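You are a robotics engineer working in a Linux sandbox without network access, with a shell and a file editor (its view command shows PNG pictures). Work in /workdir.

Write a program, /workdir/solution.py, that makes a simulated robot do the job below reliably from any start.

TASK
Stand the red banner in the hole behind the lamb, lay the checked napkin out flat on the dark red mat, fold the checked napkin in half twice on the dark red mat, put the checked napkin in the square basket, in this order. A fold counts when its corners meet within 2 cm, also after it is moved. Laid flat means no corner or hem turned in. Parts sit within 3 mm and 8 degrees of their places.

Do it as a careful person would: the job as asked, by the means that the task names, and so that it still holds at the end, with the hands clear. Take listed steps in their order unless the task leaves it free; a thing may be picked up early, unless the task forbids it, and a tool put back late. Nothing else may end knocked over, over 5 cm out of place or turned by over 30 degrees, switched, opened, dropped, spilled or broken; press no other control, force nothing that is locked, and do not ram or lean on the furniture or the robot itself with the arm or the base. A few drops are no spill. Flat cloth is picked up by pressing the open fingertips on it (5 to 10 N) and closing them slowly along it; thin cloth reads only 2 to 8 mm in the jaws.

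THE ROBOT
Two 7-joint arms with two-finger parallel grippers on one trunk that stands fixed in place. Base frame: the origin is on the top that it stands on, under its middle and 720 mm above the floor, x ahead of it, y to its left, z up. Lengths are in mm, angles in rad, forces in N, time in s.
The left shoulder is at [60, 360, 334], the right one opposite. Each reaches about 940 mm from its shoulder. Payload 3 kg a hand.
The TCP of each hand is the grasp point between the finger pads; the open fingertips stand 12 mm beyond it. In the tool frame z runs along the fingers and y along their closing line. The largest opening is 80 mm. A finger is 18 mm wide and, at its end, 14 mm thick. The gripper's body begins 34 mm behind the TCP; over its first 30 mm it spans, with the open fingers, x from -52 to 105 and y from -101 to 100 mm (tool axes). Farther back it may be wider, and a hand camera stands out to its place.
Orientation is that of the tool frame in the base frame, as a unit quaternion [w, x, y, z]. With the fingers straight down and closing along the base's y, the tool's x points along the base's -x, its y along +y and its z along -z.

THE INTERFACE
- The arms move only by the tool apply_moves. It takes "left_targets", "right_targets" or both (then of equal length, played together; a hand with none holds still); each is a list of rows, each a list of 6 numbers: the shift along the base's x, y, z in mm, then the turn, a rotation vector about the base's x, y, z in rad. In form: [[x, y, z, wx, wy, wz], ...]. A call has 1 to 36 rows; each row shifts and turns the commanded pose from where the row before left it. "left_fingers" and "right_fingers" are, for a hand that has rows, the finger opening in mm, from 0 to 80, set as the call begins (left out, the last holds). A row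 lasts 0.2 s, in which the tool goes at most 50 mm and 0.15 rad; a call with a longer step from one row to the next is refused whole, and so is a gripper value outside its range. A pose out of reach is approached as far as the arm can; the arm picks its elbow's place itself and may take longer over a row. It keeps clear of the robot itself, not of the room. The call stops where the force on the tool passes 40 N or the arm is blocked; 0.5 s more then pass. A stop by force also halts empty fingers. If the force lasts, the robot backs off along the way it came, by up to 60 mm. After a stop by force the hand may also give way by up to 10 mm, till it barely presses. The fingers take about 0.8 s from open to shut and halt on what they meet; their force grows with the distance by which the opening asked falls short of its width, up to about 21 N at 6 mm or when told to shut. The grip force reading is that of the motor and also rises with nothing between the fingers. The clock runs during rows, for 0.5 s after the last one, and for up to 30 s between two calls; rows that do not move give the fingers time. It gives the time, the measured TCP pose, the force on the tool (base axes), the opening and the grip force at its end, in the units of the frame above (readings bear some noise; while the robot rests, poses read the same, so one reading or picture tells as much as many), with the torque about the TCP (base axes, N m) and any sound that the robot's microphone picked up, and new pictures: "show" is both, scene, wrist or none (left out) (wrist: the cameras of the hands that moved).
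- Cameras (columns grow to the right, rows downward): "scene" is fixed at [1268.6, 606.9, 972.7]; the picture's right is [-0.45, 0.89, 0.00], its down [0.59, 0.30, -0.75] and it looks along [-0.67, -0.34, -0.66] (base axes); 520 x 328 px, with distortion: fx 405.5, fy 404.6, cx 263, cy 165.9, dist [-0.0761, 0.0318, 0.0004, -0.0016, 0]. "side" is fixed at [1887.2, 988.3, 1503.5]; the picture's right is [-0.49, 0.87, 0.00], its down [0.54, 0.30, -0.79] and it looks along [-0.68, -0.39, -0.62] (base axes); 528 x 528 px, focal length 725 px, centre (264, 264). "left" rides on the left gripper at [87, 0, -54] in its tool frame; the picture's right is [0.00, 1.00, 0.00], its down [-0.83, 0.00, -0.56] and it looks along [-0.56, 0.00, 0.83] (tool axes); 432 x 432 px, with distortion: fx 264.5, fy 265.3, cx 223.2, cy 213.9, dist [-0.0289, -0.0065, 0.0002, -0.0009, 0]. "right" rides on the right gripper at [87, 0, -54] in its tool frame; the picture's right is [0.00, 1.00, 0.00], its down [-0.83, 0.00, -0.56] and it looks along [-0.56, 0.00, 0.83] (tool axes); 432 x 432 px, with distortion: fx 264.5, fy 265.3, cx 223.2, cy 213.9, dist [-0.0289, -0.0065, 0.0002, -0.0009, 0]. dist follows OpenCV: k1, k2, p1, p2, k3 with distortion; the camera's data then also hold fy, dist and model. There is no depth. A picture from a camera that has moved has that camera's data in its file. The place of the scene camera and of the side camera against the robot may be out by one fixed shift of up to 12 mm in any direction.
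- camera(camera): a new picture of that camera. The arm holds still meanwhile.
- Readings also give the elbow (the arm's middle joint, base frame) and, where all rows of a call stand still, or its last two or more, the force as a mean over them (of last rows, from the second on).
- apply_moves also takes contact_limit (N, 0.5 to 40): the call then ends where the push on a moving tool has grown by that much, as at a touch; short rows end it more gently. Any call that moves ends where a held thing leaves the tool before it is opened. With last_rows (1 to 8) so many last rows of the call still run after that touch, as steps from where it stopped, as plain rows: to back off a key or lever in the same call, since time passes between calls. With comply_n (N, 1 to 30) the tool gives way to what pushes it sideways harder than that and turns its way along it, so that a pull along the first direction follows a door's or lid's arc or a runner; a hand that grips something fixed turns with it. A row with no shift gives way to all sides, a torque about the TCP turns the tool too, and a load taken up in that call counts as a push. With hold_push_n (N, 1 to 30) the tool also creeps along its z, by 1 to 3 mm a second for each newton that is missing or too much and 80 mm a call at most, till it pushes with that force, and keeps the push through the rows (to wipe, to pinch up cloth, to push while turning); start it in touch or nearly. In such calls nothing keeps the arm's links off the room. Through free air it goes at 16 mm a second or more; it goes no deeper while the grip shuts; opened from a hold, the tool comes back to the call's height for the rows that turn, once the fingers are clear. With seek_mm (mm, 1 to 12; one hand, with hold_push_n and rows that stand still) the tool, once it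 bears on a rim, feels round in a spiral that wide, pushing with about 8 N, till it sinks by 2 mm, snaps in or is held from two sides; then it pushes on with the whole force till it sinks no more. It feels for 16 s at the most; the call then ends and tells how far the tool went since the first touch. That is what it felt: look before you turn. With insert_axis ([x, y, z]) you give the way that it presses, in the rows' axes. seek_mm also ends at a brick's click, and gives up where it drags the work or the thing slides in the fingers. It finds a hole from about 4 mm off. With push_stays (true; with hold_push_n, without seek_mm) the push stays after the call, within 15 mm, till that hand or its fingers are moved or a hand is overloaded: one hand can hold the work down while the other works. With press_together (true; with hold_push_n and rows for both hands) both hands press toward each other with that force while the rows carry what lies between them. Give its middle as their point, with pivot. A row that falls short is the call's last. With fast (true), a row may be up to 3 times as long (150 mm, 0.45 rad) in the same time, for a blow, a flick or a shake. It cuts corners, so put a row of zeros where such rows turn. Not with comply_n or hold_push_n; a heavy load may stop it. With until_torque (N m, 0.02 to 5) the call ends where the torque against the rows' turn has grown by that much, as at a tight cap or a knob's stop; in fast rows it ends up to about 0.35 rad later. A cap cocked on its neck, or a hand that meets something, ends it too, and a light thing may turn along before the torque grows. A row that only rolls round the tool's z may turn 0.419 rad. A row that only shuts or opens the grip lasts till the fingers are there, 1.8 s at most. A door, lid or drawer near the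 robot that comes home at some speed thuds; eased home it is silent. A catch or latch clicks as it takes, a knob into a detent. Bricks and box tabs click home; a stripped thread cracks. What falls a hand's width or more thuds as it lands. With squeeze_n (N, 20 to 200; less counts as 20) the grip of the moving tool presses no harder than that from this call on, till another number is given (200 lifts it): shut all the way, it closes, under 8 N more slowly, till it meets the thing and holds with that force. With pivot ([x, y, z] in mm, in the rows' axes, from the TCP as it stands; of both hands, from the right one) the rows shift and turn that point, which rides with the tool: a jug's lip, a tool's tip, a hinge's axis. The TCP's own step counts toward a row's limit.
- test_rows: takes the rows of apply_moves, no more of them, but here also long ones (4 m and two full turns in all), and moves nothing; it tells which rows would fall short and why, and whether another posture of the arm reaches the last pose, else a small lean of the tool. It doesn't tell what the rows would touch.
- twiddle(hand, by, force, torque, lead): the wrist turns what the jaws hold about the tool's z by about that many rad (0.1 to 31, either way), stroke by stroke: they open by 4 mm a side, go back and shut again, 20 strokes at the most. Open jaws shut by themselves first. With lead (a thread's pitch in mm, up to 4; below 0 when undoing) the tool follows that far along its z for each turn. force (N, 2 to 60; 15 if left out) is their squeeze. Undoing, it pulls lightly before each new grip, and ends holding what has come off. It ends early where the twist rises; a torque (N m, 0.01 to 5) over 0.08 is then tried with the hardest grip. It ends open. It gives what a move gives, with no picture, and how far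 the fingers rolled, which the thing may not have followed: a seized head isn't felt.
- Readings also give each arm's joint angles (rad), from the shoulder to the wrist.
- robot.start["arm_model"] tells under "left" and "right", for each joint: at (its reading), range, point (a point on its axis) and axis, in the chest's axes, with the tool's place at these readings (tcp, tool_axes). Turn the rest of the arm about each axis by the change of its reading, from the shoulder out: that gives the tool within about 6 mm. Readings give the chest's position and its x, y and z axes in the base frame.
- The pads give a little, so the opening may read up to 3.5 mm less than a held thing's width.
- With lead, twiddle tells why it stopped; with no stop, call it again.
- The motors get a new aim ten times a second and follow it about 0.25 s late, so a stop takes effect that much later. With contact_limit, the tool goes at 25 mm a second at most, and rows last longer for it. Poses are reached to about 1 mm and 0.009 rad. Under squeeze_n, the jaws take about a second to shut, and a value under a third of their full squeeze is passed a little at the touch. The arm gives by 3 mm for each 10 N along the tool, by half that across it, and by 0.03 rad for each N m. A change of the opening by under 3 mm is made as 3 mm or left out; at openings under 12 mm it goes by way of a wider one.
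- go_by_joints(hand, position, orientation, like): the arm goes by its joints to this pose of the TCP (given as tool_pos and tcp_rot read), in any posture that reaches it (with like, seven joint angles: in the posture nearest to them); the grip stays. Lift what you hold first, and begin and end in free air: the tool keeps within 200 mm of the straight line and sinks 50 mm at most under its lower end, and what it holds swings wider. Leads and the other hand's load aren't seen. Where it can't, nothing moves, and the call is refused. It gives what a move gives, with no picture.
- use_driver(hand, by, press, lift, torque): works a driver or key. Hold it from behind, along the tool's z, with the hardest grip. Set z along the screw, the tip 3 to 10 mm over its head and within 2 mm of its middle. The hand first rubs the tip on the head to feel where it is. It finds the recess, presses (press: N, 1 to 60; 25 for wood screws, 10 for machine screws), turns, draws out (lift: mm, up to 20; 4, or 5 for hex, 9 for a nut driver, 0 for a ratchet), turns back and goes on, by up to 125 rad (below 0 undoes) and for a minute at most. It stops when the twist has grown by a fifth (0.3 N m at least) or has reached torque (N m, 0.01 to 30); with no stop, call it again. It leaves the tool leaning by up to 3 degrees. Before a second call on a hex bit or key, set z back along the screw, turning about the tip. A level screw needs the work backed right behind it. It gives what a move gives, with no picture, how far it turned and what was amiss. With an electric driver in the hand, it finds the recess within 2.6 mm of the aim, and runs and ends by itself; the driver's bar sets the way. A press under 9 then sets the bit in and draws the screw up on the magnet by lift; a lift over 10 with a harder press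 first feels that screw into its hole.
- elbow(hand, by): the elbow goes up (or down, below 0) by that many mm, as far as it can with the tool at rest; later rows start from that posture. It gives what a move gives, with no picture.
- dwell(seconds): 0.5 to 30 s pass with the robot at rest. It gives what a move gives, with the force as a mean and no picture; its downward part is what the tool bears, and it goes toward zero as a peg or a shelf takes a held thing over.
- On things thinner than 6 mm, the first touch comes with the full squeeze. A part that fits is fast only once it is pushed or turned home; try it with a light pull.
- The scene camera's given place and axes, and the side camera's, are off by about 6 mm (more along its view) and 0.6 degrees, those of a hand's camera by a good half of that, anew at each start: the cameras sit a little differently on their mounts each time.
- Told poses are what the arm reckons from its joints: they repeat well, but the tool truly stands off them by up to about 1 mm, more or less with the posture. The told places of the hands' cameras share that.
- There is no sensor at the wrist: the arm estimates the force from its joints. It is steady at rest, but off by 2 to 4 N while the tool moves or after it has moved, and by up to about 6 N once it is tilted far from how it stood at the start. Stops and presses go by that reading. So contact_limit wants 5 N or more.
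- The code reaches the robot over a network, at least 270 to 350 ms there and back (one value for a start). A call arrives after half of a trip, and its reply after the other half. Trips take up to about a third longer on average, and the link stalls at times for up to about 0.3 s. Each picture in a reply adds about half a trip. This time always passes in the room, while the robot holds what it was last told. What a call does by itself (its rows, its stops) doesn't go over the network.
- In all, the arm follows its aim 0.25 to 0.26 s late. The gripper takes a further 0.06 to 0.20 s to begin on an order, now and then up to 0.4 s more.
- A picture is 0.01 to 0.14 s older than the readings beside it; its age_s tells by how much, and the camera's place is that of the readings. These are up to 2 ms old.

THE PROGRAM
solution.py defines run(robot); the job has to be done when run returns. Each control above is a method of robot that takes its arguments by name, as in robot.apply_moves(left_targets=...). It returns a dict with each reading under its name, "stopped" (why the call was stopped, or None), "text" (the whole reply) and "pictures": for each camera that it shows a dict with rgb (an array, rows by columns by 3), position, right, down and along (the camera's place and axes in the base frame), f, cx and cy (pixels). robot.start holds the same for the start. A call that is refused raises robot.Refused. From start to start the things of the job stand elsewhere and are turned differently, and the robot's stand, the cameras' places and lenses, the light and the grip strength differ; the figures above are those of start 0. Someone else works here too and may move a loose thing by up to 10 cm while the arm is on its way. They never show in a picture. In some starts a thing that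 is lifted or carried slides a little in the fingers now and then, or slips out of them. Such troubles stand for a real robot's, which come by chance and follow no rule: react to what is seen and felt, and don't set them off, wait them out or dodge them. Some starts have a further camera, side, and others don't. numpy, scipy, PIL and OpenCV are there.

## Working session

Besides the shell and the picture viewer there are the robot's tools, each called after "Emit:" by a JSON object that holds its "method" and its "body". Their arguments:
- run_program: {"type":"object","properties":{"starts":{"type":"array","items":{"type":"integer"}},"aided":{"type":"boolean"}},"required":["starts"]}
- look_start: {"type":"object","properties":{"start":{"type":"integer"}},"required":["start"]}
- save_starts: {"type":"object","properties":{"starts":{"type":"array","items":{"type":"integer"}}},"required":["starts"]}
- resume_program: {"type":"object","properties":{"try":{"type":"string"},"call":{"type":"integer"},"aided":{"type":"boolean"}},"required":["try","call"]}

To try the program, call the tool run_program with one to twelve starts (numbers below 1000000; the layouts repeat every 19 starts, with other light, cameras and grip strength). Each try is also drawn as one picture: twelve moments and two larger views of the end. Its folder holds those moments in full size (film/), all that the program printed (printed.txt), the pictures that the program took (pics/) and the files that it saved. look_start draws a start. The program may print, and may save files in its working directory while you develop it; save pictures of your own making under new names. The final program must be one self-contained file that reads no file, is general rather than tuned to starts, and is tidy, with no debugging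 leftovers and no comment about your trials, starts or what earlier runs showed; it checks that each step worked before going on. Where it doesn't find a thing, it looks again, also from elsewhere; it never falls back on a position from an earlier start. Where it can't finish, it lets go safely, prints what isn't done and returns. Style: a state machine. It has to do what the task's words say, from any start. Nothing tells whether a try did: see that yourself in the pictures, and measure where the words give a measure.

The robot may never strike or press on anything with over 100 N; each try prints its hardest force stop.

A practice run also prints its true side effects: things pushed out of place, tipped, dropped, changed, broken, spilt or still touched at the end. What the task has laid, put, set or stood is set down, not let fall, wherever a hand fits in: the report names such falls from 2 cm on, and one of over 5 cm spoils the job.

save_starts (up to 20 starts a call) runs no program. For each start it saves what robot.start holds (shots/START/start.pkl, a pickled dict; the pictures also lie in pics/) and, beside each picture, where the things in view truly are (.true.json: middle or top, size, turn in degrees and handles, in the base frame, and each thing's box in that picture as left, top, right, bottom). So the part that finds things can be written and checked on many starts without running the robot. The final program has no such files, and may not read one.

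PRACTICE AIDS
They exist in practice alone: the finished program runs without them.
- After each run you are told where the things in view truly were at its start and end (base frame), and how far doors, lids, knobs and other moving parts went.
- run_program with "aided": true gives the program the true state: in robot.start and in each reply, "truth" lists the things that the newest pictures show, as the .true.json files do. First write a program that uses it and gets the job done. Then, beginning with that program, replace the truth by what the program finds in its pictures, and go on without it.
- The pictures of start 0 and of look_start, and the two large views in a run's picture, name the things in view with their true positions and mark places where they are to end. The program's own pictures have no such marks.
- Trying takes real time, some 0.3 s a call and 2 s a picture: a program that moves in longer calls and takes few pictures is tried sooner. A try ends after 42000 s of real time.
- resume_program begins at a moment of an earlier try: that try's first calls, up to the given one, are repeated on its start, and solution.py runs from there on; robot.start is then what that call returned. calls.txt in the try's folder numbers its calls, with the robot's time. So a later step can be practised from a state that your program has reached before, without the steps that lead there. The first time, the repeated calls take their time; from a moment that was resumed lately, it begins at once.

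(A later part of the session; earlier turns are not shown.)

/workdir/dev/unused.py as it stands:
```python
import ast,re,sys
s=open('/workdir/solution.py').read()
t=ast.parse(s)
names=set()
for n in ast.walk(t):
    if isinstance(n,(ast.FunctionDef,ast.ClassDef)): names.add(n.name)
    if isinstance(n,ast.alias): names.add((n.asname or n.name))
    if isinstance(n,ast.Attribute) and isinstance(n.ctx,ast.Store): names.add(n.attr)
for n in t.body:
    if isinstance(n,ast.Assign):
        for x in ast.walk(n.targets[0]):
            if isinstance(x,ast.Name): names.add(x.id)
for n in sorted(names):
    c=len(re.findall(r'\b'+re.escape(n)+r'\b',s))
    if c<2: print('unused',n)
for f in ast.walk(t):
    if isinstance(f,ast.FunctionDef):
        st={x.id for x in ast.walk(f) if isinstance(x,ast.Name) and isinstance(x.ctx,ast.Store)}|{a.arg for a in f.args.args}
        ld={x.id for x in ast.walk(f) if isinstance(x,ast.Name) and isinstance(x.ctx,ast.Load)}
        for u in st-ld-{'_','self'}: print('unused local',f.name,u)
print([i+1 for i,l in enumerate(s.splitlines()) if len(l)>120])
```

Emit:
{"method": "run_program", "body": {"starts": [559,560,561,562,563,564,565,566,567,568,569,570], "aided": true}}

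```text
start 559: the program ran to its end; ended at 478 s after 160 calls; force stops 0; side effects: napkin basket was pushed out of place; picture: runs/282_start559/film.png
truly, at the start (base frame, mm): plaster lamb middle [288.0, 199.0, 40.0], turned 172.0 degrees; easter banner middle [464.0, 207.0, 73.0], turned -57.0 degrees; checked napkin middle [599.0, 322.0, 11.0], its own corners [[504.0, 440.0, 1.0], [507.0, 224.0, 1.0], [690.0, 192.0, 1.0], [683.0, 427.0, 1.0]], 48% lying open; dark red mat top [413.0, -155.0, 4.0], turned -89.0 degrees; square basket top [361.0, 413.0, 5.0], turned -90.0 degrees; square basket middle [361.0, 413.0, 15.0], turned -90.0 degrees; banner block middle [449.0, 230.0, 12.0], turned -57.0 degrees; white egg middle [546.0, 742.0, 71.0], turned 0.0 degrees; dark red mat middle [413.0, -155.0, 2.0], turned -89.0 degrees; white egg middle [494.0, 794.0, 71.0], turned 0.0 degrees; dye bowl middle [290.0, 750.0, 80.0], turned 0.0 degrees; boiled egg tray middle [520.0, 820.0, 50.0], turned 90.0 degrees
truly, at the end (base frame, mm): plaster lamb middle [288.0, 199.0, 40.0], turned 172.0 degrees; easter banner middle [356.0, 180.0, 71.0], turned -29.0 degrees; checked napkin middle [592.0, 32.0, 19.0], its own corners [[499.0, 27.0, 18.0], [500.0, 23.0, 19.0], [501.0, 24.0, 14.0], [500.0, 25.0, 12.0]], 23% lying open; dark red mat top [413.0, -155.0, 4.0], turned -89.0 degrees; square basket top [602.0, 37.0, 9.0], turned -132.0 degrees; square basket middle [602.0, 37.0, 19.0], turned -132.0 degrees; banner block middle [450.0, 230.0, 12.0], turned -58.0 degrees; dark red mat middle [413.0, -155.0, 2.0], turned -89.0 degrees; small t-shirt middle [369.0, -584.0, 52.0], its own corners (two of the hem, then the upper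 outer ends) [[479.0, -559.0, 55.0], [476.0, -634.0, 49.0], [397.0, -651.0, 51.0], [400.0, -521.0, 52.0]], the middle of its top edge [480.0, -582.0, 51.0], 29% lying open; folded t-shirt middle [376.0, -582.0, 31.0], turned -89.0 degrees; folded t-shirt middle [387.0, -589.0, 10.0], turned -91.0 degrees
seek plan [0.48] fetc [0.76] spre [1.00] tidy [1.00] fold [0.53/7,9] fold Ur [0.26/26(-8,-6,0)(-17,-16,1)(-13,-22,5)] nip_ [0.25/10 g8] brin lay_ [0.24/10 g9] nip_ [0.24/11 g13] nip_ [0.23/7 g12] t=478 real 805

start 560: the program ran to its end; ended at 497 s after 162 calls; force stops 0; side effects: napkin basket was pushed out of place; picture: runs/282_start560/film.png
truly, at the start (base frame, mm): plaster lamb middle [278.0, 445.0, 40.0], turned 171.0 degrees; easter banner middle [438.0, 410.0, 73.0], turned -93.0 degrees; checked napkin middle [599.0, 522.0, 11.0], its own corners [[504.0, 640.0, 1.0], [507.0, 424.0, 1.0], [690.0, 392.0, 1.0], [683.0, 627.0, 1.0]], 48% lying open; dark red mat top [394.0, 48.0, 4.0], turned -92.0 degrees; square basket top [361.0, 613.0, 5.0], turned -90.0 degrees; banner block middle [439.0, 437.0, 12.0], turned -93.0 degrees; square basket middle [361.0, 613.0, 15.0], turned -90.0 degrees; dark red mat middle [394.0, 48.0, 2.0], turned -92.0 degrees
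truly, at the end (base frame, mm): plaster lamb middle [278.0, 444.0, 40.0], turned 171.0 degrees; easter banner middle [348.0, 447.0, 71.0], turned 20.0 degrees; checked napkin middle [594.0, 60.0, 19.0], its own corners [[507.0, 69.0, 21.0], [503.0, 59.0, 13.0], [500.0, 67.0, 14.0], [506.0, 65.0, 11.0]], 24% lying open; dark red mat top [394.0, 48.0, 4.0], turned -92.0 degrees; square basket top [608.0, 64.0, 9.0], turned -136.0 degrees; square basket middle [608.0, 64.0, 19.0], turned -136.0 degrees; dark red mat middle [394.0, 48.0, 2.0], turned -92.0 degrees; small t-shirt middle [369.0, -384.0, 52.0], its own corners (two of the hem, then the upper outer ends) [[479.0, -359.0, 55.0], [476.0, -435.0, 49.0], [397.0, -451.0, 51.0], [400.0, -322.0, 52.0]], the middle of its top edge [480.0, -382.0, 50.0], 29% lying open; folded t-shirt middle [376.0, -382.0, 31.0], turned -89.0 degrees; folded t-shirt middle [387.0, -389.0, 10.0], turned -91.0 degrees; banner block middle [439.0, 437.0, 12.0], turned -93.0 degrees
seek plan [0.48] fetc [0.77] spre [1.00] tidy [1.00] fold [0.51/2,9] fold Ul [0.27/22(-8,-8,0)(-17,-10,1)(-13,-18,2)] nip_ [0.25/9 g10] brin lay_ [0.24/16 g9] nip_ Ul [0.23/11 g6] nip_ [0.24/13 g12] t=496 real 927

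start 561: the program ran to its end; ended at 486 s after 162 calls; force stops 0; side effects: napkin basket was pushed out of place; picture: runs/282_start561/film.png
truly, at the start (base frame, mm): plaster lamb middle [241.0, 214.0, 40.0], turned 162.0 degrees; easter banner middle [447.0, 212.0, 73.0], turned -98.0 degrees; checked napkin middle [599.0, 322.0, 11.0], its own corners [[504.0, 440.0, 1.0], [507.0, 224.0, 1.0], [690.0, 192.0, 1.0], [683.0, 427.0, 1.0]], 48% lying open; dark red mat top [405.0, -152.0, 4.0], turned -91.0 degrees; square basket top [361.0, 413.0, 5.0], turned -90.0 degrees; square basket middle [361.0, 413.0, 15.0], turned -90.0 degrees; banner block middle [451.0, 239.0, 12.0], turned -98.0 degrees; white egg middle [546.0, 742.0, 71.0], turned 0.0 degrees; white egg middle [494.0, 794.0, 71.0], turned 0.0 degrees; dye bowl middle [290.0, 750.0, 80.0], turned 0.0 degrees; dark red mat middle [405.0, -152.0, 2.0], turned -91.0 degrees; boiled egg tray middle [520.0, 820.0, 50.0], turned 90.0 degrees; white egg middle [546.0, 846.0, 71.0], turned 0.0 degrees
truly, at the end (base frame, mm): plaster lamb middle [242.0, 214.0, 40.0], turned 162.0 degrees; easter banner middle [304.0, 181.0, 71.0], turned -44.0 degrees; checked napkin middle [602.0, 32.0, 18.0], its own corners [[509.0, 21.0, 21.0], [514.0, 10.0, 11.0], [507.0, 13.0, 14.0], [519.0, 17.0, 13.0]], 24% lying open; dark red mat top [405.0, -152.0, 4.0], turned -91.0 degrees; square basket top [613.0, 25.0, 9.0], turned -136.0 degrees; square basket middle [613.0, 25.0, 19.0], turned -136.0 degrees; banner block middle [451.0, 239.0, 12.0], turned -98.0 degrees; dark red mat middle [405.0, -152.0, 2.0], turned -91.0 degrees; small t-shirt middle [369.0, -584.0, 52.0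], its own corners (two of the hem, then the upper outer ends) [[479.0, -559.0, 55.0], [476.0, -634.0, 49.0], [397.0, -651.0, 51.0], [400.0, -521.0, 52.0]], the middle of its top edge [480.0, -582.0, 51.0], 29% lying open; folded t-shirt middle [376.0, -582.0, 31.0], turned -89.0 degrees; folded t-shirt middle [387.0, -589.0, 10.0], turned -91.0 degrees
seek plan [0.48] fetc [0.75] spre [1.00] tidy [1.00] fold [0.51/4,9] fold [0.27/18(-6,-16,0)(-11,-13,2)(-6,-17,3)] nip_ [0.25/7 g7] brin lay_ Ur [0.24/21 g19] nip_ [0.24/17 g15] nip_ Ul [0.24/16 g14] t=485 real 833

start 562: the program ran to its end; ended at 501 s after 163 calls; force stops 0; side effects: napkin basket was pushed out of place; picture: runs/282_start562/film.png
truly, at the start (base frame, mm): plaster lamb middle [214.0, 226.0, 40.0], turned 154.0 degrees; easter banner middle [355.0, 222.0, 73.0], turned -94.0 degrees; checked napkin middle [599.0, 322.0, 11.0], its own corners [[504.0, 440.0, 1.0], [507.0, 224.0, 1.0], [690.0, 192.0, 1.0], [683.0, 427.0, 1.0]], 48% lying open; dark red mat top [414.0, -150.0, 4.0], turned -90.0 degrees; square basket top [361.0, 413.0, 5.0], turned -90.0 degrees; square basket middle [361.0, 413.0, 15.0], turned -90.0 degrees; dark red mat middle [414.0, -150.0, 2.0], turned -90.0 degrees; banner block middle [357.0, 249.0, 12.0], turned -94.0 degrees; white egg middle [546.0, 742.0, 71.0], turned 0.0 degrees
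truly, at the end (base frame, mm): plaster lamb middle [214.0, 226.0, 40.0], turned 154.0 degrees; easter banner middle [274.0, 188.0, 71.0], turned -43.0 degrees; checked napkin middle [590.0, 29.0, 17.0], its own corners [[497.0, 27.0, 16.0], [496.0, 15.0, 12.0], [498.0, 20.0, 22.0], [496.0, 21.0, 10.0]], 25% lying open; dark red mat top [414.0, -150.0, 4.0], turned -90.0 degrees; square basket top [610.0, 26.0, 9.0], turned -135.0 degrees; square basket middle [610.0, 26.0, 19.0], turned -135.0 degrees; dark red mat middle [414.0, -150.0, 2.0], turned -90.0 degrees; banner block middle [357.0, 249.0, 12.0], turned -94.0 degrees; small t-shirt middle [369.0, -584.0, 52.0], its own corners (two of the hem, then the upper outer ends) [[479.0, -559.0, 55.0], [476.0, -634.0, 49.0], [397.0, -651.0, 51.0], [400.0, -521.0, 52.0]], the middle of its top edge [480.0, -582.0, 51.0], 29% lying open; folded t-shirt middle [376.0, -582.0, 31.0], turned -89.0 degrees; folded t-shirt middle [387.0, -589.0, 10.0], turned -91.0 degrees
seek plan Ul [0.48] fetc [0.74] spre [0.99] tidy [0.99] fold [0.51/5,9] fold [0.28/28(-10,-7,0)(-18,-20,0)(-16,-23,3)] nip_ [0.27/7 g7] brin lay_ Ur [0.26/16 g11] nip_ [0.25/23 g23] nip_ [0.25/13 g16] t=501 real 876

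start 563: the program ran to its end; ended at 607 s after 198 calls; force stops 0; side effects: napkin basket was pushed out of place; picture: runs/282_start563/film.png
truly, at the start (base frame, mm): plaster lamb middle [257.0, 237.0, 40.0], turned 166.0 degrees; easter banner middle [459.0, 201.0, 73.0], turned -88.0 degrees; checked napkin middle [599.0, 322.0, 11.0], its own corners [[504.0, 440.0, 1.0], [507.0, 224.0, 1.0], [690.0, 192.0, 1.0], [683.0, 427.0, 1.0]], 48% lying open; dark red mat top [417.0, -155.0, 4.0], turned -90.0 degrees; square basket top [361.0, 413.0, 5.0], turned -90.0 degrees; square basket middle [361.0, 413.0, 15.0], turned -90.0 degrees; dark red mat middle [417.0, -155.0, 2.0], turned -90.0 degrees; white egg middle [546.0, 742.0, 71.0], turned 0.0 degrees; banner block middle [457.0, 228.0, 12.0], turned -87.0 degrees; white egg middle [494.0, 794.0, 71.0], turned 0.0 degrees; dye bowl middle [290.0, 750.0, 80.0], turned 0.0 degrees
truly, at the end (base frame, mm): plaster lamb middle [258.0, 238.0, 40.0], turned 166.0 degrees; easter banner middle [325.0, 214.0, 71.0], turned -31.0 degrees; checked napkin middle [599.0, 26.0, 16.0], its own corners [[508.0, 35.0, 15.0], [505.0, 28.0, 37.0], [502.0, 26.0, 20.0], [510.0, 22.0, 14.0]], 24% lying open; dark red mat top [417.0, -155.0, 4.0], turned -90.0 degrees; square basket top [611.0, 22.0, 9.0], turned -138.0 degrees; square basket middle [611.0, 22.0, 19.0], turned -138.0 degrees; banner block middle [457.0, 228.0, 12.0], turned -87.0 degrees; dark red mat middle [417.0, -155.0, 2.0], turned -90.0 degrees; small t-shirt middle [369.0, -584.0, 52.0], its own corners (two of the hem, then the upper outer ends) [[479.0, -559.0, 55.0], [476.0, -634.0, 49.0], [397.0, -651.0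, 51.0], [400.0, -521.0, 52.0]], the middle of its top edge [480.0, -582.0, 51.0], 29% lying open; folded t-shirt middle [376.0, -582.0, 31.0], turned -89.0 degrees; folded t-shirt middle [387.0, -589.0, 10.0], turned -91.0 degrees
seek plan [0.48] fetc [0.77] spre [1.00] tidy [0.99] spre [0.97] smoo [0.99] tidy [1.00] fold [0.52/7,9] fold [0.29/28(-7,-10,0)(-16,-23,0)(-10,-21,5)] nip_ [0.27/12 g10] brin lay_ Ur [0.25/20 g16] nip_ [0.25/24 g21] nip_ [0.24/24 g19] t=607 real 1000

start 564: the program ran to its end; ended at 476 s after 157 calls; force stops 0; side effects: napkin basket was pushed out of place; picture: runs/282_start564/film.png
truly, at the start (base frame, mm): plaster lamb middle [285.0, 226.0, 40.0], turned -171.0 degrees; easter banner middle [445.0, 206.0, 73.0], turned -69.0 degrees; checked napkin middle [599.0, 322.0, 11.0], its own corners [[504.0, 440.0, 1.0], [507.0, 224.0, 1.0], [690.0, 192.0, 1.0], [683.0, 427.0, 1.0]], 48% lying open; dark red mat top [447.0, -157.0, 4.0], turned -90.0 degrees; square basket top [361.0, 413.0, 5.0], turned -90.0 degrees; square basket middle [361.0, 413.0, 15.0], turned -90.0 degrees; dark red mat middle [447.0, -157.0, 2.0], turned -90.0 degrees; white egg middle [546.0, 742.0, 71.0], turned 0.0 degrees; dye bowl middle [290.0, 750.0, 80.0], turned 0.0 degrees; white egg middle [494.0, 794.0, 71.0], turned 0.0 degrees; banner block middle [435.0, 232.0, 12.0], turned -69.0 degrees; boiled egg tray middle [520.0, 820.0, 50.0], turned 90.0 degrees; white egg middle [546.0, 846.0, 71.0], turned 0.0 degrees
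truly, at the end (base frame, mm): plaster lamb middle [286.0, 226.0, 40.0], turned -171.0 degrees; easter banner middle [356.0, 223.0, 71.0], turned -21.0 degrees; checked napkin middle [601.0, 33.0, 21.0], its own corners [[516.0, 20.0, 10.0], [507.0, 20.0, 17.0], [506.0, 17.0, 21.0], [520.0, 16.0, 10.0]], 23% lying open; dark red mat top [447.0, -157.0, 4.0], turned -90.0 degrees; square basket top [611.0, 22.0, 9.0], turned -137.0 degrees; square basket middle [611.0, 22.0, 19.0], turned -137.0 degrees; dark red mat middle [447.0, -157.0, 2.0], turned -90.0 degrees; banner block middle [435.0, 232.0, 12.0], turned -69.0 degrees; small t-shirt middle [369.0, -584.0, 52.0], its own corners (two of the hem, then the upper outer ends) [[479.0, -559.0, 55.0], [476.0, -634.0, 49.0], [397.0, -651.0, 51.0], [400.0, -521.0, 52.0]], the middle of its top edge [480.0, -582.0, 51.0], 29% lying open; folded t-shirt middle [376.0, -582.0, 31.0], turned -89.0 degrees; folded t-shirt middle [387.0, -589.0, 10.0], turned -91.0 degrees
seek plan [0.48] fetc [0.75] spre [1.00] tidy [1.00] fold [0.52/4,10] fold [0.27/20(-9,-16,0)(-16,-13,0)(-11,-16,2)] nip_ [0.26/10 g3] brin lay_ Ur [0.23/19 g12] nip_ [0.23/17 g10] nip_ [0.23/18 g11] t=476 real 770

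start 565: the program ran to its end; ended at 745 s after 252 calls; force stops 0; side effects: napkin basket was pushed out of place; picture: runs/282_start565/film.png
truly, at the start (base frame, mm): plaster lamb middle [251.0, 217.0, 40.0], turned -159.0 degrees; easter banner middle [406.0, 202.0, 73.0], turned -100.0 degrees; checked napkin middle [599.0, 322.0, 11.0], its own corners [[504.0, 440.0, 1.0], [507.0, 224.0, 1.0], [690.0, 192.0, 1.0], [683.0, 427.0, 1.0]], 48% lying open; dark red mat top [420.0, -154.0, 4.0], turned -91.0 degrees; square basket top [361.0, 413.0, 5.0], turned -90.0 degrees; square basket middle [361.0, 413.0, 15.0], turned -90.0 degrees; white egg middle [546.0, 742.0, 71.0], turned 0.0 degrees; banner block middle [411.0, 229.0, 12.0], turned -100.0 degrees; dark red mat middle [420.0, -154.0, 2.0], turned -91.0 degrees; white egg middle [494.0, 794.0, 71.0], turned 0.0 degrees; dye bowl middle [290.0, 750.0, 80.0], turned 0.0 degrees
truly, at the end (base frame, mm): plaster lamb middle [252.0, 217.0, 40.0], turned -159.0 degrees; easter banner middle [316.0, 218.0, 71.0], turned -33.0 degrees; checked napkin middle [605.0, 18.0, 19.0], its own corners [[517.0, 31.0, 22.0], [529.0, 15.0, 17.0], [516.0, 22.0, 19.0], [519.0, 26.0, 14.0]], 23% lying open; dark red mat top [420.0, -154.0, 4.0], turned -91.0 degrees; square basket top [614.0, 21.0, 9.0], turned -137.0 degrees; square basket middle [614.0, 21.0, 19.0], turned -137.0 degrees; dark red mat middle [420.0, -154.0, 2.0], turned -91.0 degrees; banner block middle [411.0, 229.0, 12.0], turned -100.0 degrees; small t-shirt middle [369.0, -584.0, 52.0], its own corners (two of the hem, then the upper outer ends) [[479.0, -559.0, 55.0], [476.0, -634.0, 49.0], [397.0, -651.0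, 51.0], [400.0, -521.0, 52.0]], the middle of its top edge [480.0, -582.0, 51.0], 29% lying open; folded t-shirt middle [376.0, -582.0, 31.0], turned -89.0 degrees; folded t-shirt middle [387.0, -589.0, 10.0], turned -91.0 degrees
seek plan [0.48] fetc [0.76] spre [0.99] tidy [0.98] tidy [1.00] spre [0.97] smoo [0.99] tidy [0.98] spre Ul [1.00] smoo [1.00] tidy [1.00] fold [0.52/12,18] fold [0.27/24(-8,-23,0)(-13,-18,2)(8,-21,4)] nip_ [0.26/18 g12] brin lay_ Ur [0.22/19 g6] nip_ [0.23/20 g17] nip_ [0.23/21 g21] t=745 real 1187

start 566: the program ran to its end; ended at 492 s after 160 calls; force stops 0; side effects: napkin basket was pushed out of place; picture: runs/282_start566/film.png
truly, at the start (base frame, mm): plaster lamb middle [286.0, 211.0, 40.0], turned -159.0 degrees; easter banner middle [460.0, 209.0, 73.0], turned -105.0 degrees; checked napkin middle [599.0, 322.0, 11.0], its own corners [[504.0, 440.0, 1.0], [507.0, 224.0, 1.0], [690.0, 192.0, 1.0], [683.0, 427.0, 1.0]], 48% lying open; dark red mat top [432.0, -155.0, 4.0], turned -90.0 degrees; square basket top [361.0, 413.0, 5.0], turned -90.0 degrees; square basket middle [361.0, 413.0, 15.0], turned -90.0 degrees; dark red mat middle [432.0, -155.0, 2.0], turned -90.0 degrees; banner block middle [467.0, 235.0, 12.0], turned -105.0 degrees; dye bowl middle [290.0, 750.0, 80.0], turned 0.0 degrees
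truly, at the end (base frame, mm): plaster lamb middle [286.0, 211.0, 40.0], turned -159.0 degrees; easter banner middle [351.0, 214.0, 71.0], turned -27.0 degrees; checked napkin middle [595.0, 25.0, 21.0], its own corners [[505.0, 30.0, 15.0], [508.0, 25.0, 11.0], [509.0, 26.0, 10.0], [509.0, 27.0, 10.0]], 23% lying open; dark red mat top [432.0, -155.0, 4.0], turned -90.0 degrees; square basket top [610.0, 25.0, 9.0], turned -134.0 degrees; square basket middle [610.0, 25.0, 19.0], turned -134.0 degrees; banner block middle [467.0, 235.0, 12.0], turned -105.0 degrees; dark red mat middle [432.0, -155.0, 2.0], turned -90.0 degrees; small t-shirt middle [369.0, -584.0, 52.0], its own corners (two of the hem, then the upper outer ends) [[479.0, -559.0, 55.0], [476.0, -634.0, 49.0], [397.0, -651.0, 51.0], [400.0, -521.0, 52.0]], the middle of its top edge [480.0, -582.0, 51.0], 29% lying open; folded t-shirt middle [376.0, -582.0, 31.0], turned -89.0 degrees; folded t-shirt middle [387.0, -589.0, 10.0], turned -91.0 degrees
seek plan [0.48] fetc [0.74] spre [1.00] tidy [1.00] fold [0.52/3,10] fold Ur [0.27/25(-5,-9,0)(-8,-20,2)(-6,-24,3)] nip_ [0.26/15 g9] brin lay_ [0.23/8 g10] nip_ [0.23/11 g10] nip_ Ul Ul [0.23/8 g8] t=492 real 826

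start 567: the program ran to its end; ended at 484 s after 161 calls; force stops 0; side effects: napkin basket was pushed out of place; picture: runs/282_start567/film.png
truly, at the start (base frame, mm): plaster lamb middle [229.0, 228.0, 40.0], turned -163.0 degrees; easter banner middle [341.0, 224.0, 73.0], turned -95.0 degrees; checked napkin middle [599.0, 322.0, 11.0], its own corners [[504.0, 440.0, 1.0], [507.0, 224.0, 1.0], [690.0, 192.0, 1.0], [683.0, 427.0, 1.0]], 48% lying open; dark red mat top [404.0, -149.0, 4.0], turned -91.0 degrees; square basket top [361.0, 413.0, 5.0], turned -90.0 degrees; square basket middle [361.0, 413.0, 15.0], turned -90.0 degrees; dark red mat middle [404.0, -149.0, 2.0], turned -91.0 degrees; white egg middle [546.0, 742.0, 71.0], turned 0.0 degrees; banner block middle [343.0, 251.0, 12.0], turned -95.0 degrees; dye bowl middle [290.0, 750.0, 80.0], turned 0.0 degrees; white egg middle [494.0, 794.0, 71.0], turned 0.0 degrees; boiled egg tray middle [520.0, 820.0, 50.0], turned 90.0 degrees; white egg middle [546.0, 846.0, 71.0], turned 0.0 degrees
truly, at the end (base frame, mm): plaster lamb middle [228.0, 228.0, 40.0], turned -163.0 degrees; easter banner middle [294.0, 226.0, 71.0], turned -34.0 degrees; checked napkin middle [596.0, 28.0, 19.0], its own corners [[507.0, 42.0, 19.0], [516.0, 39.0, 25.0], [512.0, 35.0, 10.0], [515.0, 35.0, 10.0]], 23% lying open; dark red mat top [404.0, -149.0, 4.0], turned -91.0 degrees; square basket top [609.0, 21.0, 9.0], turned -135.0 degrees; square basket middle [609.0, 21.0, 19.0], turned -135.0 degrees; dark red mat middle [404.0, -149.0, 2.0], turned -91.0 degrees; small t-shirt middle [369.0, -584.0, 52.0], its own corners (two of the hem, then the upper outer ends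) [[479.0, -559.0, 55.0], [476.0, -634.0, 49.0], [397.0, -651.0, 51.0], [400.0, -521.0, 52.0]], the middle of its top edge [480.0, -582.0, 51.0], 29% lying open; banner block middle [341.0, 251.0, 12.0], turned -93.0 degrees; folded t-shirt middle [376.0, -582.0, 31.0], turned -89.0 degrees; folded t-shirt middle [387.0, -589.0, 10.0], turned -91.0 degrees
seek plan Ul [0.48] fetc [0.73] spre [0.99] tidy [0.98] fold [0.53/10,10] fold Ur [0.27/24(-6,-21,0)(-10,-21,2)(-1,-24,3)] nip_ [0.26/16 g14] brin lay_ [0.24/19 g10] nip_ [0.23/15 g8] nip_ Ul [0.23/16 g9] t=484 real 817

start 568: the program ran to its end; ended at 478 s after 159 calls; force stops 1, the hardest at 40 N; side effects: napkin basket was pushed out of place; picture: runs/282_start568/film.png
truly, at the start (base frame, mm): plaster lamb middle [267.0, 217.0, 40.0], turned -179.0 degrees; easter banner middle [392.0, 206.0, 73.0], turned -73.0 degrees; checked napkin middle [599.0, 322.0, 11.0], its own corners [[504.0, 440.0, 1.0], [507.0, 224.0, 1.0], [690.0, 192.0, 1.0], [683.0, 427.0, 1.0]], 48% lying open; dark red mat top [424.0, -152.0, 4.0], turned -92.0 degrees; square basket top [361.0, 413.0, 5.0], turned -90.0 degrees; square basket middle [361.0, 413.0, 15.0], turned -90.0 degrees; banner block middle [383.0, 232.0, 12.0], turned -73.0 degrees; dark red mat middle [424.0, -152.0, 2.0], turned -92.0 degrees; white egg middle [546.0, 742.0, 71.0], turned 0.0 degrees
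truly, at the end (base frame, mm): plaster lamb middle [267.0, 217.0, 40.0], turned -179.0 degrees; easter banner middle [335.0, 204.0, 71.0], turned -28.0 degrees; checked napkin middle [605.0, 14.0, 21.0], its own corners [[517.0, 21.0, 10.0], [513.0, 19.0, 11.0], [514.0, 21.0, 14.0], [517.0, 20.0, 10.0]], 23% lying open; dark red mat top [424.0, -152.0, 4.0], turned -92.0 degrees; square basket top [612.0, 16.0, 9.0], turned -137.0 degrees; square basket middle [612.0, 16.0, 19.0], turned -137.0 degrees; dark red mat middle [424.0, -152.0, 2.0], turned -92.0 degrees; banner block middle [383.0, 232.0, 12.0], turned -73.0 degrees; small t-shirt middle [369.0, -584.0, 52.0], its own corners (two of the hem, then the upper outer ends) [[479.0, -559.0, 55.0], [476.0, -634.0, 49.0], [397.0, -651.0, 51.0], [400.0, -521.0, 52.0]], the middle of its top edge [480.0, -582.0, 51.0], 29% lying open; folded t-shirt middle [376.0, -582.0, 31.0], turned -89.0 degrees; folded t-shirt middle [387.0, -589.0, 10.0], turned -91.0 degrees
seek plan [0.48] fetc [0.74] spre [1.00] tidy [1.00] fold [0.51/9,9] fold [0.27/23(-6,-6,0)(-18,-14,1)(-11,-20,3)] nip_ [0.25/9 g8] brin lay_ Ur [0.22/8 g8] nip_ [0.23/6 g5] nip_ Ul [0.23/5 g2] t=477 real 834

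start 569: the program ran to its end; ended at 483 s after 159 calls; force stops 1, the hardest at 40 N; side effects: napkin basket was pushed out of place; picture: runs/282_start569/film.png
truly, at the start (base frame, mm): plaster lamb middle [271.0, 226.0, 40.0], turned 153.0 degrees; easter banner middle [408.0, 218.0, 73.0], turned -81.0 degrees; checked napkin middle [599.0, 322.0, 11.0], its own corners [[504.0, 440.0, 1.0], [507.0, 224.0, 1.0], [690.0, 192.0, 1.0], [683.0, 427.0, 1.0]], 48% lying open; dark red mat top [406.0, -148.0, 4.0], turned -91.0 degrees; square basket top [361.0, 413.0, 5.0], turned -90.0 degrees; square basket middle [361.0, 413.0, 15.0], turned -90.0 degrees; white egg middle [546.0, 742.0, 71.0], turned 0.0 degrees; banner block middle [404.0, 245.0, 12.0], turned -81.0 degrees; boiled egg tray middle [520.0, 820.0, 50.0], turned 90.0 degrees; dark red mat middle [406.0, -148.0, 2.0], turned -91.0 degrees
truly, at the end (base frame, mm): plaster lamb middle [271.0, 226.0, 40.0], turned 153.0 degrees; easter banner middle [333.0, 192.0, 71.0], turned -32.0 degrees; checked napkin middle [586.0, 51.0, 18.0], its own corners [[494.0, 33.0, 11.0], [489.0, 32.0, 18.0], [495.0, 33.0, 15.0], [497.0, 32.0, 10.0]], 24% lying open; dark red mat top [406.0, -148.0, 4.0], turned -91.0 degrees; square basket top [595.0, 38.0, 9.0], turned -132.0 degrees; square basket middle [595.0, 38.0, 19.0], turned -132.0 degrees; dark red mat middle [406.0, -148.0, 2.0], turned -91.0 degrees; banner block middle [404.0, 245.0, 12.0], turned -81.0 degrees; small t-shirt middle [369.0, -584.0, 52.0], its own corners (two of the hem, then the upper outer ends) [[479.0, -559.0, 55.0], [476.0, -634.0, 49.0], [397.0, -651.0, 51.0], [400.0, -521.0, 52.0]],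 the middle of its top edge [480.0, -582.0, 51.0], 29% lying open; folded t-shirt middle [376.0, -582.0, 31.0], turned -89.0 degrees; folded t-shirt middle [387.0, -589.0, 10.0], turned -91.0 degrees
seek plan [0.48] fetc [0.78] spre [1.00] tidy [1.00] fold [0.52/2,8] fold [0.29/32(-18,-10,0)(-24,-21,2)(-19,-21,2)] nip_ [0.27/9 g15] brin lay_ Ur [0.25/12 g15] nip_ [0.25/11 g9] nip_ [0.24/11 g10] t=483 real 830

start 570: the program ran to its end; ended at 479 s after 158 calls; force stops 0; side effects: napkin basket was pushed out of place; picture: runs/282_start570/film.png
truly, at the start (base frame, mm): plaster lamb middle [226.0, 230.0, 40.0], turned 152.0 degrees; easter banner middle [435.0, 214.0, 73.0], turned -84.0 degrees; checked napkin middle [599.0, 322.0, 11.0], its own corners [[504.0, 440.0, 1.0], [507.0, 224.0, 1.0], [690.0, 192.0, 1.0], [683.0, 427.0, 1.0]], 48% lying open; dark red mat top [447.0, -151.0, 4.0], turned -90.0 degrees; square basket top [361.0, 413.0, 5.0], turned -90.0 degrees; square basket middle [361.0, 413.0, 15.0], turned -90.0 degrees; banner block middle [432.0, 241.0, 12.0], turned -84.0 degrees; dark red mat middle [447.0, -151.0, 2.0], turned -90.0 degrees; white egg middle [546.0, 742.0, 71.0], turned 0.0 degrees; white egg middle [494.0, 794.0, 71.0], turned 0.0 degrees; dye bowl middle [290.0, 750.0, 80.0], turned 0.0 degrees; boiled egg tray middle [520.0, 820.0, 50.0], turned 90.0 degrees; white egg middle [546.0, 846.0, 71.0], turned 0.0 degrees
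truly, at the end (base frame, mm): plaster lamb middle [227.0, 230.0, 40.0], turned 152.0 degrees; easter banner middle [287.0, 192.0, 71.0], turned -41.0 degrees; checked napkin middle [589.0, 29.0, 16.0], its own corners [[498.0, 26.0, 16.0], [489.0, 22.0, 21.0], [496.0, 23.0, 18.0], [501.0, 22.0, 14.0]], 25% lying open; dark red mat top [447.0, -151.0, 4.0], turned -90.0 degrees; square basket top [602.0, 25.0, 9.0], turned -134.0 degrees; square basket middle [602.0, 25.0, 19.0], turned -134.0 degrees; dark red mat middle [447.0, -151.0, 2.0], turned -90.0 degrees; banner block middle [431.0, 241.0, 12.0], turned -84.0 degrees; small t-shirt middle [369.0, -584.0, 52.0], its own corners (two of the hem, then the upper outer ends) [[479.0, -559.0, 55.0], [476.0, -634.0, 49.0], [397.0, -651.0, 51.0], [400.0, -521.0, 52.0]], the middle of its top edge [480.0, -582.0, 51.0], 29% lying open; folded t-shirt middle [376.0, -582.0, 31.0], turned -89.0 degrees; folded t-shirt middle [387.0, -589.0, 10.0], turned -91.0 degrees
seek plan [0.48] fetc [0.76] spre [1.00] tidy [0.99] fold [0.52/6,10] fold Ur [0.28/15(-4,-14,1)(-8,-10,2)(-4,-9,2)] nip_ [0.27/7 g6] brin lay_ [0.26/7 g8] nip_ [0.26/13 g8] nip_ [0.25/14 g10] t=479 real 852
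```

```bash
cd /workdir && ls src && diff -r src tmp/src_282 && echo same_as_282; diff -r tmp/src_265 src; cat src/[a-z]_*.py > solution.py && python3 -c "import solution" && python3 dev/unused.py; awk 'length>120' solution.py | wc -l; wc -l solution.py; grep -n "DEV\|truth\|open(\|imwrite\|np.save" solution.py
```

```text
a_core.py
b_vision.py
c_cloth.py
d_job.py
same_as_282
diff -r tmp/src_265/c_cloth.py src/c_cloth.py
115,117c115,117
<     def halving_grips(self):
<         """Grips at the middles of two opposite hems, both on the same edge of the same stripe."""
<         (first, forth), (second, back) = grips = [self.side(facing).middle_grip(12) for facing in (0, 180)]
---
>     def halving_grips(self, facing):
>         """Grips at the middles of the hem that faces that way and the opposite one, on one edge of one stripe."""
>         (first, forth), (second, back) = grips = [self.side(facing + turn).middle_grip(12) for turn in (0, 180)]
diff -r tmp/src_265/d_job.py src/d_job.py
21a22
>         self.turned = 0                       # by how much spreading has turned the napkin: 0 or 90
429c430,431
<         place = self.work_place(-100)
---
>         self.turned = (self.turned + 90 * round((facing - hem.facing) / 90)) % 180
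>         place = self.work_place(-60 if self.turned else -100)
460c462
<         place = corner.ideal + 27 * corner.inward
---
>         place = corner.ideal + 31 * corner.inward
469c471
<         self.flatten(self.napkin.side(90).second)
---
>         self.flatten(self.napkin.side(90 - self.turned).second)
488,489c490,491
<         """Lift the napkin by the middles of two opposite hems and lay it down doubled."""
<         ridge = self.pinch_ridge(self.napkin.halving_grips(), 44)
---
>         """Lift the napkin by the middles of two opposite hems and lay it down doubled, turned as it first lay."""
>         ridge = self.pinch_ridge(self.napkin.halving_grips(self.turned), 44)
492c494
<         self.napkin, self.trailing = (place, 410), 90
---
>         self.napkin, self.trailing, self.turned = (place, 410), 90, 0
496,502c498,500
<         """Lift the strip by the middles of its long sides and lay it down doubled.
< 
<         By as much as the strip is too wide, one of its layers is too narrow; the grip has to take that one too.
<         """
<         hems, crease = self.napkin.side(90), self.napkin.side(-90)
<         width = (crease.middle_grip(0)[0] - hems.middle_grip(0)[0]) @ left_of(hems.along)
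<         grip, _ = hems.middle_grip(np.interp(width - NAPKIN_SIDE / 2, (1, 2), (4, 14)), 1)
---
>         """Lift the strip by the middles of its long sides and lay it down doubled."""
>         hems = self.napkin.side(90)
>         grip, _ = hems.middle_grip(4, 1)
[]
0
1496 solution.py
```

```bash
cd /workdir && for s in 563 565; do echo "--- $s"; grep -E "==|nap|seen" runs/282_start$s/log.txt | cut -c1-220 | head -40; done
```

```text
--- 563
== survey after call 0
      nap 504,440,1 507,224,1 690,192,1 683,427,1 top45 open0.48 d01,23,03,12,02,13=[216, 235, 179, 186, 310, 269]
== seek_hole after call 4
== seek_banner after call 6
== take_banner after call 8
== plant_banner after call 12
== check_banner after call 18
== inspect_napkin after call 20
   seen share 0.396 box [214. 221.] sides [(217, 19, 87, 1), (163, 21, 109, 14), (198, 25, 80, -9), (172, 11, 95, -5)] corners [[690.0, 195.0], [681.0, 411.0], [518.0, 426.0], [520.0, 228.0]]
== fetch_napkin after call 22
== inspect_napkin after call 29
      nap 639,-11,5 500,-27,5 372,-284,8 590,-306,5 top31 open0.77 d01,23,03,12,02,13=[140, 219, 299, 287, 382, 293]
   seen share 0.739 box [251. 309.] sides [(299, 7, 87, 3), (208, 9, 76, 3), (296, 30, 103, 6), (225, 5, 105, -5)] corners [[590.0, -306.0], [639.0, -11.0], [432.0, 10.0], [368.0, -278.0]]
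== spread_napkin after call 32
== inspect_napkin after call 48
      nap 627,55,5 332,24,5 355,-274,6 651,-246,5 top10 open1.00 d01,23,03,12,02,13=[297, 297, 302, 299, 427, 418]
   seen share 0.961 box [303. 311.] sides [(301, 9, 91, 5), (298, 12, 79, 5), (299, 7, 83, 3), (297, 8, 86, 0)] corners [[651.0, -245.0], [627.0, 55.0], [331.0, 23.0], [355.0, -274.0]]
== tidy_top_corner after call 50
== inspect_napkin after call 61
      nap 624,55,5 343,17,5 355,-274,6 650,-244,5 top13 open0.99 d01,23,03,12,02,13=[284, 297, 300, 291, 425, 403]
   seen share 0.948 box [302. 310.] sides [(300, 9, 90, 4), (275, 9, 82, 6), (290, 17, 118, 4), (296, 8, 87, 0)] corners [[650.0, -243.0], [623.0, 56.0], [350.0, 17.0], [355.0, -273.0]]
== spread_napkin after call 63
== inspect_napkin after call 79
      nap 634,21,5 341,26,5 318,-263,5 611,-277,5 top23 open0.97 d01,23,03,12,02,13=[293, 293, 299, 290, 425, 406]
   seen share 0.925 box [308. 297.] sides [(298, 7, 91, 8), (285, 8, 80, 4), (289, 17, 121, 7), (289, 14, 97, 6)] corners [[610.0, -276.0], [634.0, 21.0], [348.0, 25.0], [321.0, -262.0]]
== smooth_napkin after call 81
== inspect_napkin after call 87
      nap 626,16,5 336,14,5 317,-280,5 612,-286,5 top19 open0.99 d01,23,03,12,02,13=[290, 295, 302, 295, 428, 408]
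   seen share 0.945 box [307. 301.] sides [(302, 8, 86, 7), (284, 8, 81, 5), (293, 14, 120, 6), (295, 10, 92, 4)] corners [[613.0, -286.0], [626.0, 16.0], [342.0, 12.0], [318.0, -280.0]]
== tidy_top_corner after call 90
== inspect_napkin after call 101
      nap 626,16,5 329,22,7 316,-277,5 611,-285,5 top19 open1.00 d01,23,03,12,02,13=[297, 295, 301, 299, 427, 417]
   seen share 0.945 box [306. 300.] sides [(301, 8, 87, 7), (297, 11, 80, 4), (299, 7, 78, -3), (295, 9, 94, 5)] corners [[611.0, -285.0], [626.0, 16.0], [329.0, 23.0], [317.0, -277.0]]
== fold_once after call 103
== inspect_napkin after call 115
      nap H c0=622,9,5 c1=324,7,8 top17 3-0 (-3,-8,0) 2-1 (-5,-3,-3)
   seen share 0.489 box [309. 153.] sides [(150, 6, 84, 1), (303, 5, 79, 2), (149, 3, 83, 2), (306, 3, 82, -1)] corners [[619.0, -141.0], [622.0, 9.0], [319.0, 8.0], [313.0, -141.0]]
== fold_again after call 118
== inspect_napkin after call 130
      nap Q28 c1=356,-130,10 top26 rel3,2,1 (-7,-10,0)(-16,-23,0)(-10,-21,5)
--- 565
== survey after call 0
      nap 504,440,1 507,224,1 690,192,1 683,427,1 top45 open0.48 d01,23,03,12,02,13=[216, 235, 179, 186, 310, 269]
== seek_hole after call 4
== seek_banner after call 6
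== take_banner after call 8
== plant_banner after call 12
== check_banner after call 18
== inspect_napkin after call 20
   seen share 0.397 box [215. 221.] sides [(217, 20, 86, 1), (164, 21, 107, 13), (198, 25, 81, -7), (171, 11, 93, -7)] corners [[688.0, 195.0], [681.0, 412.0], [517.0, 426.0], [520.0, 228.0]]
== fetch_napkin after call 22
== inspect_napkin after call 29
      nap 614,17,5 500,-37,5 373,-282,5 590,-284,5 top29 open0.76 d01,23,03,12,02,13=[126, 217, 302, 276, 384, 263]
   seen share 0.712 box [246. 313.] sides [(302, 5, 92, 4), (196, 8, 75, 3), (284, 15, 99, 1), (237, 14, 121, 6)] corners [[587.0, -284.0], [613.0, 17.0], [417.0, 12.0], [350.0, -264.0]]
== spread_napkin after call 32
== inspect_napkin after call 48
      nap 625,55,5 333,41,14 337,-259,5 632,-247,5 top14 open0.99 d01,23,03,12,02,13=[292, 295, 302, 300, 426, 415]
   seen share 0.956 box [302. 309.] sides [(300, 8, 90, 4), (296, 12, 82, 4), (300, 7, 78, 1), (294, 7, 87, 0)] corners [[630.0, -247.0], [624.0, 53.0], [327.0, 41.0], [336.0, -259.0]]
== tidy_top_corner after call 50
== inspect_napkin after call 61
      nap 625,55,5 342,30,5 337,-259,5 632,-247,5 top15 open0.98 d01,23,03,12,02,13=[284, 295, 302, 289, 426, 401]
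   seen share 0.947 box [301. 309.] sides [(300, 8, 88, 4), (281, 6, 82, 4), (284, 15, 134, 10), (294, 7, 87, 0)] corners [[630.0, -247.0], [624.0, 53.0], [344.0, 25.0], [336.0, -258.0]]
== tidy_blunt_corner after call 63
== inspect_napkin after call 75
      nap 615,65,5 332,42,5 325,-246,5 618,-236,5 top11 open1.00 d01,23,03,12,02,13=[284, 293, 301, 288, 425, 399]
   seen share 0.959 box [303. 310.] sides [(300, 8, 88, 4), (301, 27, 80, 4), (268, 8, 130, 5), (293, 7, 87, 1)] corners [[616.0, -236.0], [613.0, 64.0], [315.0, 21.0], [323.0, -247.0]]
== spread_napkin after call 78
== inspect_napkin after call 94
      nap 622,36,5 334,23,12 321,-266,5 613,-262,5 top22 open0.97 d01,23,03,12,02,13=[288, 292, 298, 289, 426, 399]
   seen share 0.923 box [308. 296.] sides [(297, 5, 92, 11), (290, 8, 82, 4), (290, 12, 122, 14), (289, 14, 92, 5)] corners [[611.0, -263.0], [620.0, 34.0], [330.0, 24.0], [322.0, -266.0]]
== smooth_napkin after call 96
== inspect_napkin after call 102
      nap 615,30,5 330,12,12 320,-281,5 615,-273,5 top19 open0.99 d01,23,03,12,02,13=[286, 295, 303, 293, 429, 403]
   seen share 0.945 box [305. 300.] sides [(301, 6, 89, 7), (288, 7, 82, 4), (293, 11, 126, 14), (293, 10, 92, 4)] corners [[614.0, -273.0], [613.0, 28.0], [326.0, 12.0], [321.0, -281.0]]
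== tidy_top_corner after call 104
== inspect_napkin after call 115
      nap 614,32,5 345,1,5 316,-276,5 612,-269,5 top20 open0.98 d01,23,03,12,02,13=[271, 296, 301, 279, 429, 380]
   seen share 0.934 box [307. 300.] sides [(300, 7, 90, 7), (294, 24, 80, 3), (261, 11, 136, 4), (294, 9, 91, 3)] corners [[610.0, -270.0], [612.0, 30.0], [322.0, -16.0], [316.0, -277.0]]
== spread_napkin after call 117
== inspect_napkin after call 133
      nap 629,55,5 345,36,11 335,-255,5 632,-246,5 top13 open1.00 d01,23,03,12,02,13=[285, 297, 301, 291, 427, 402]
```

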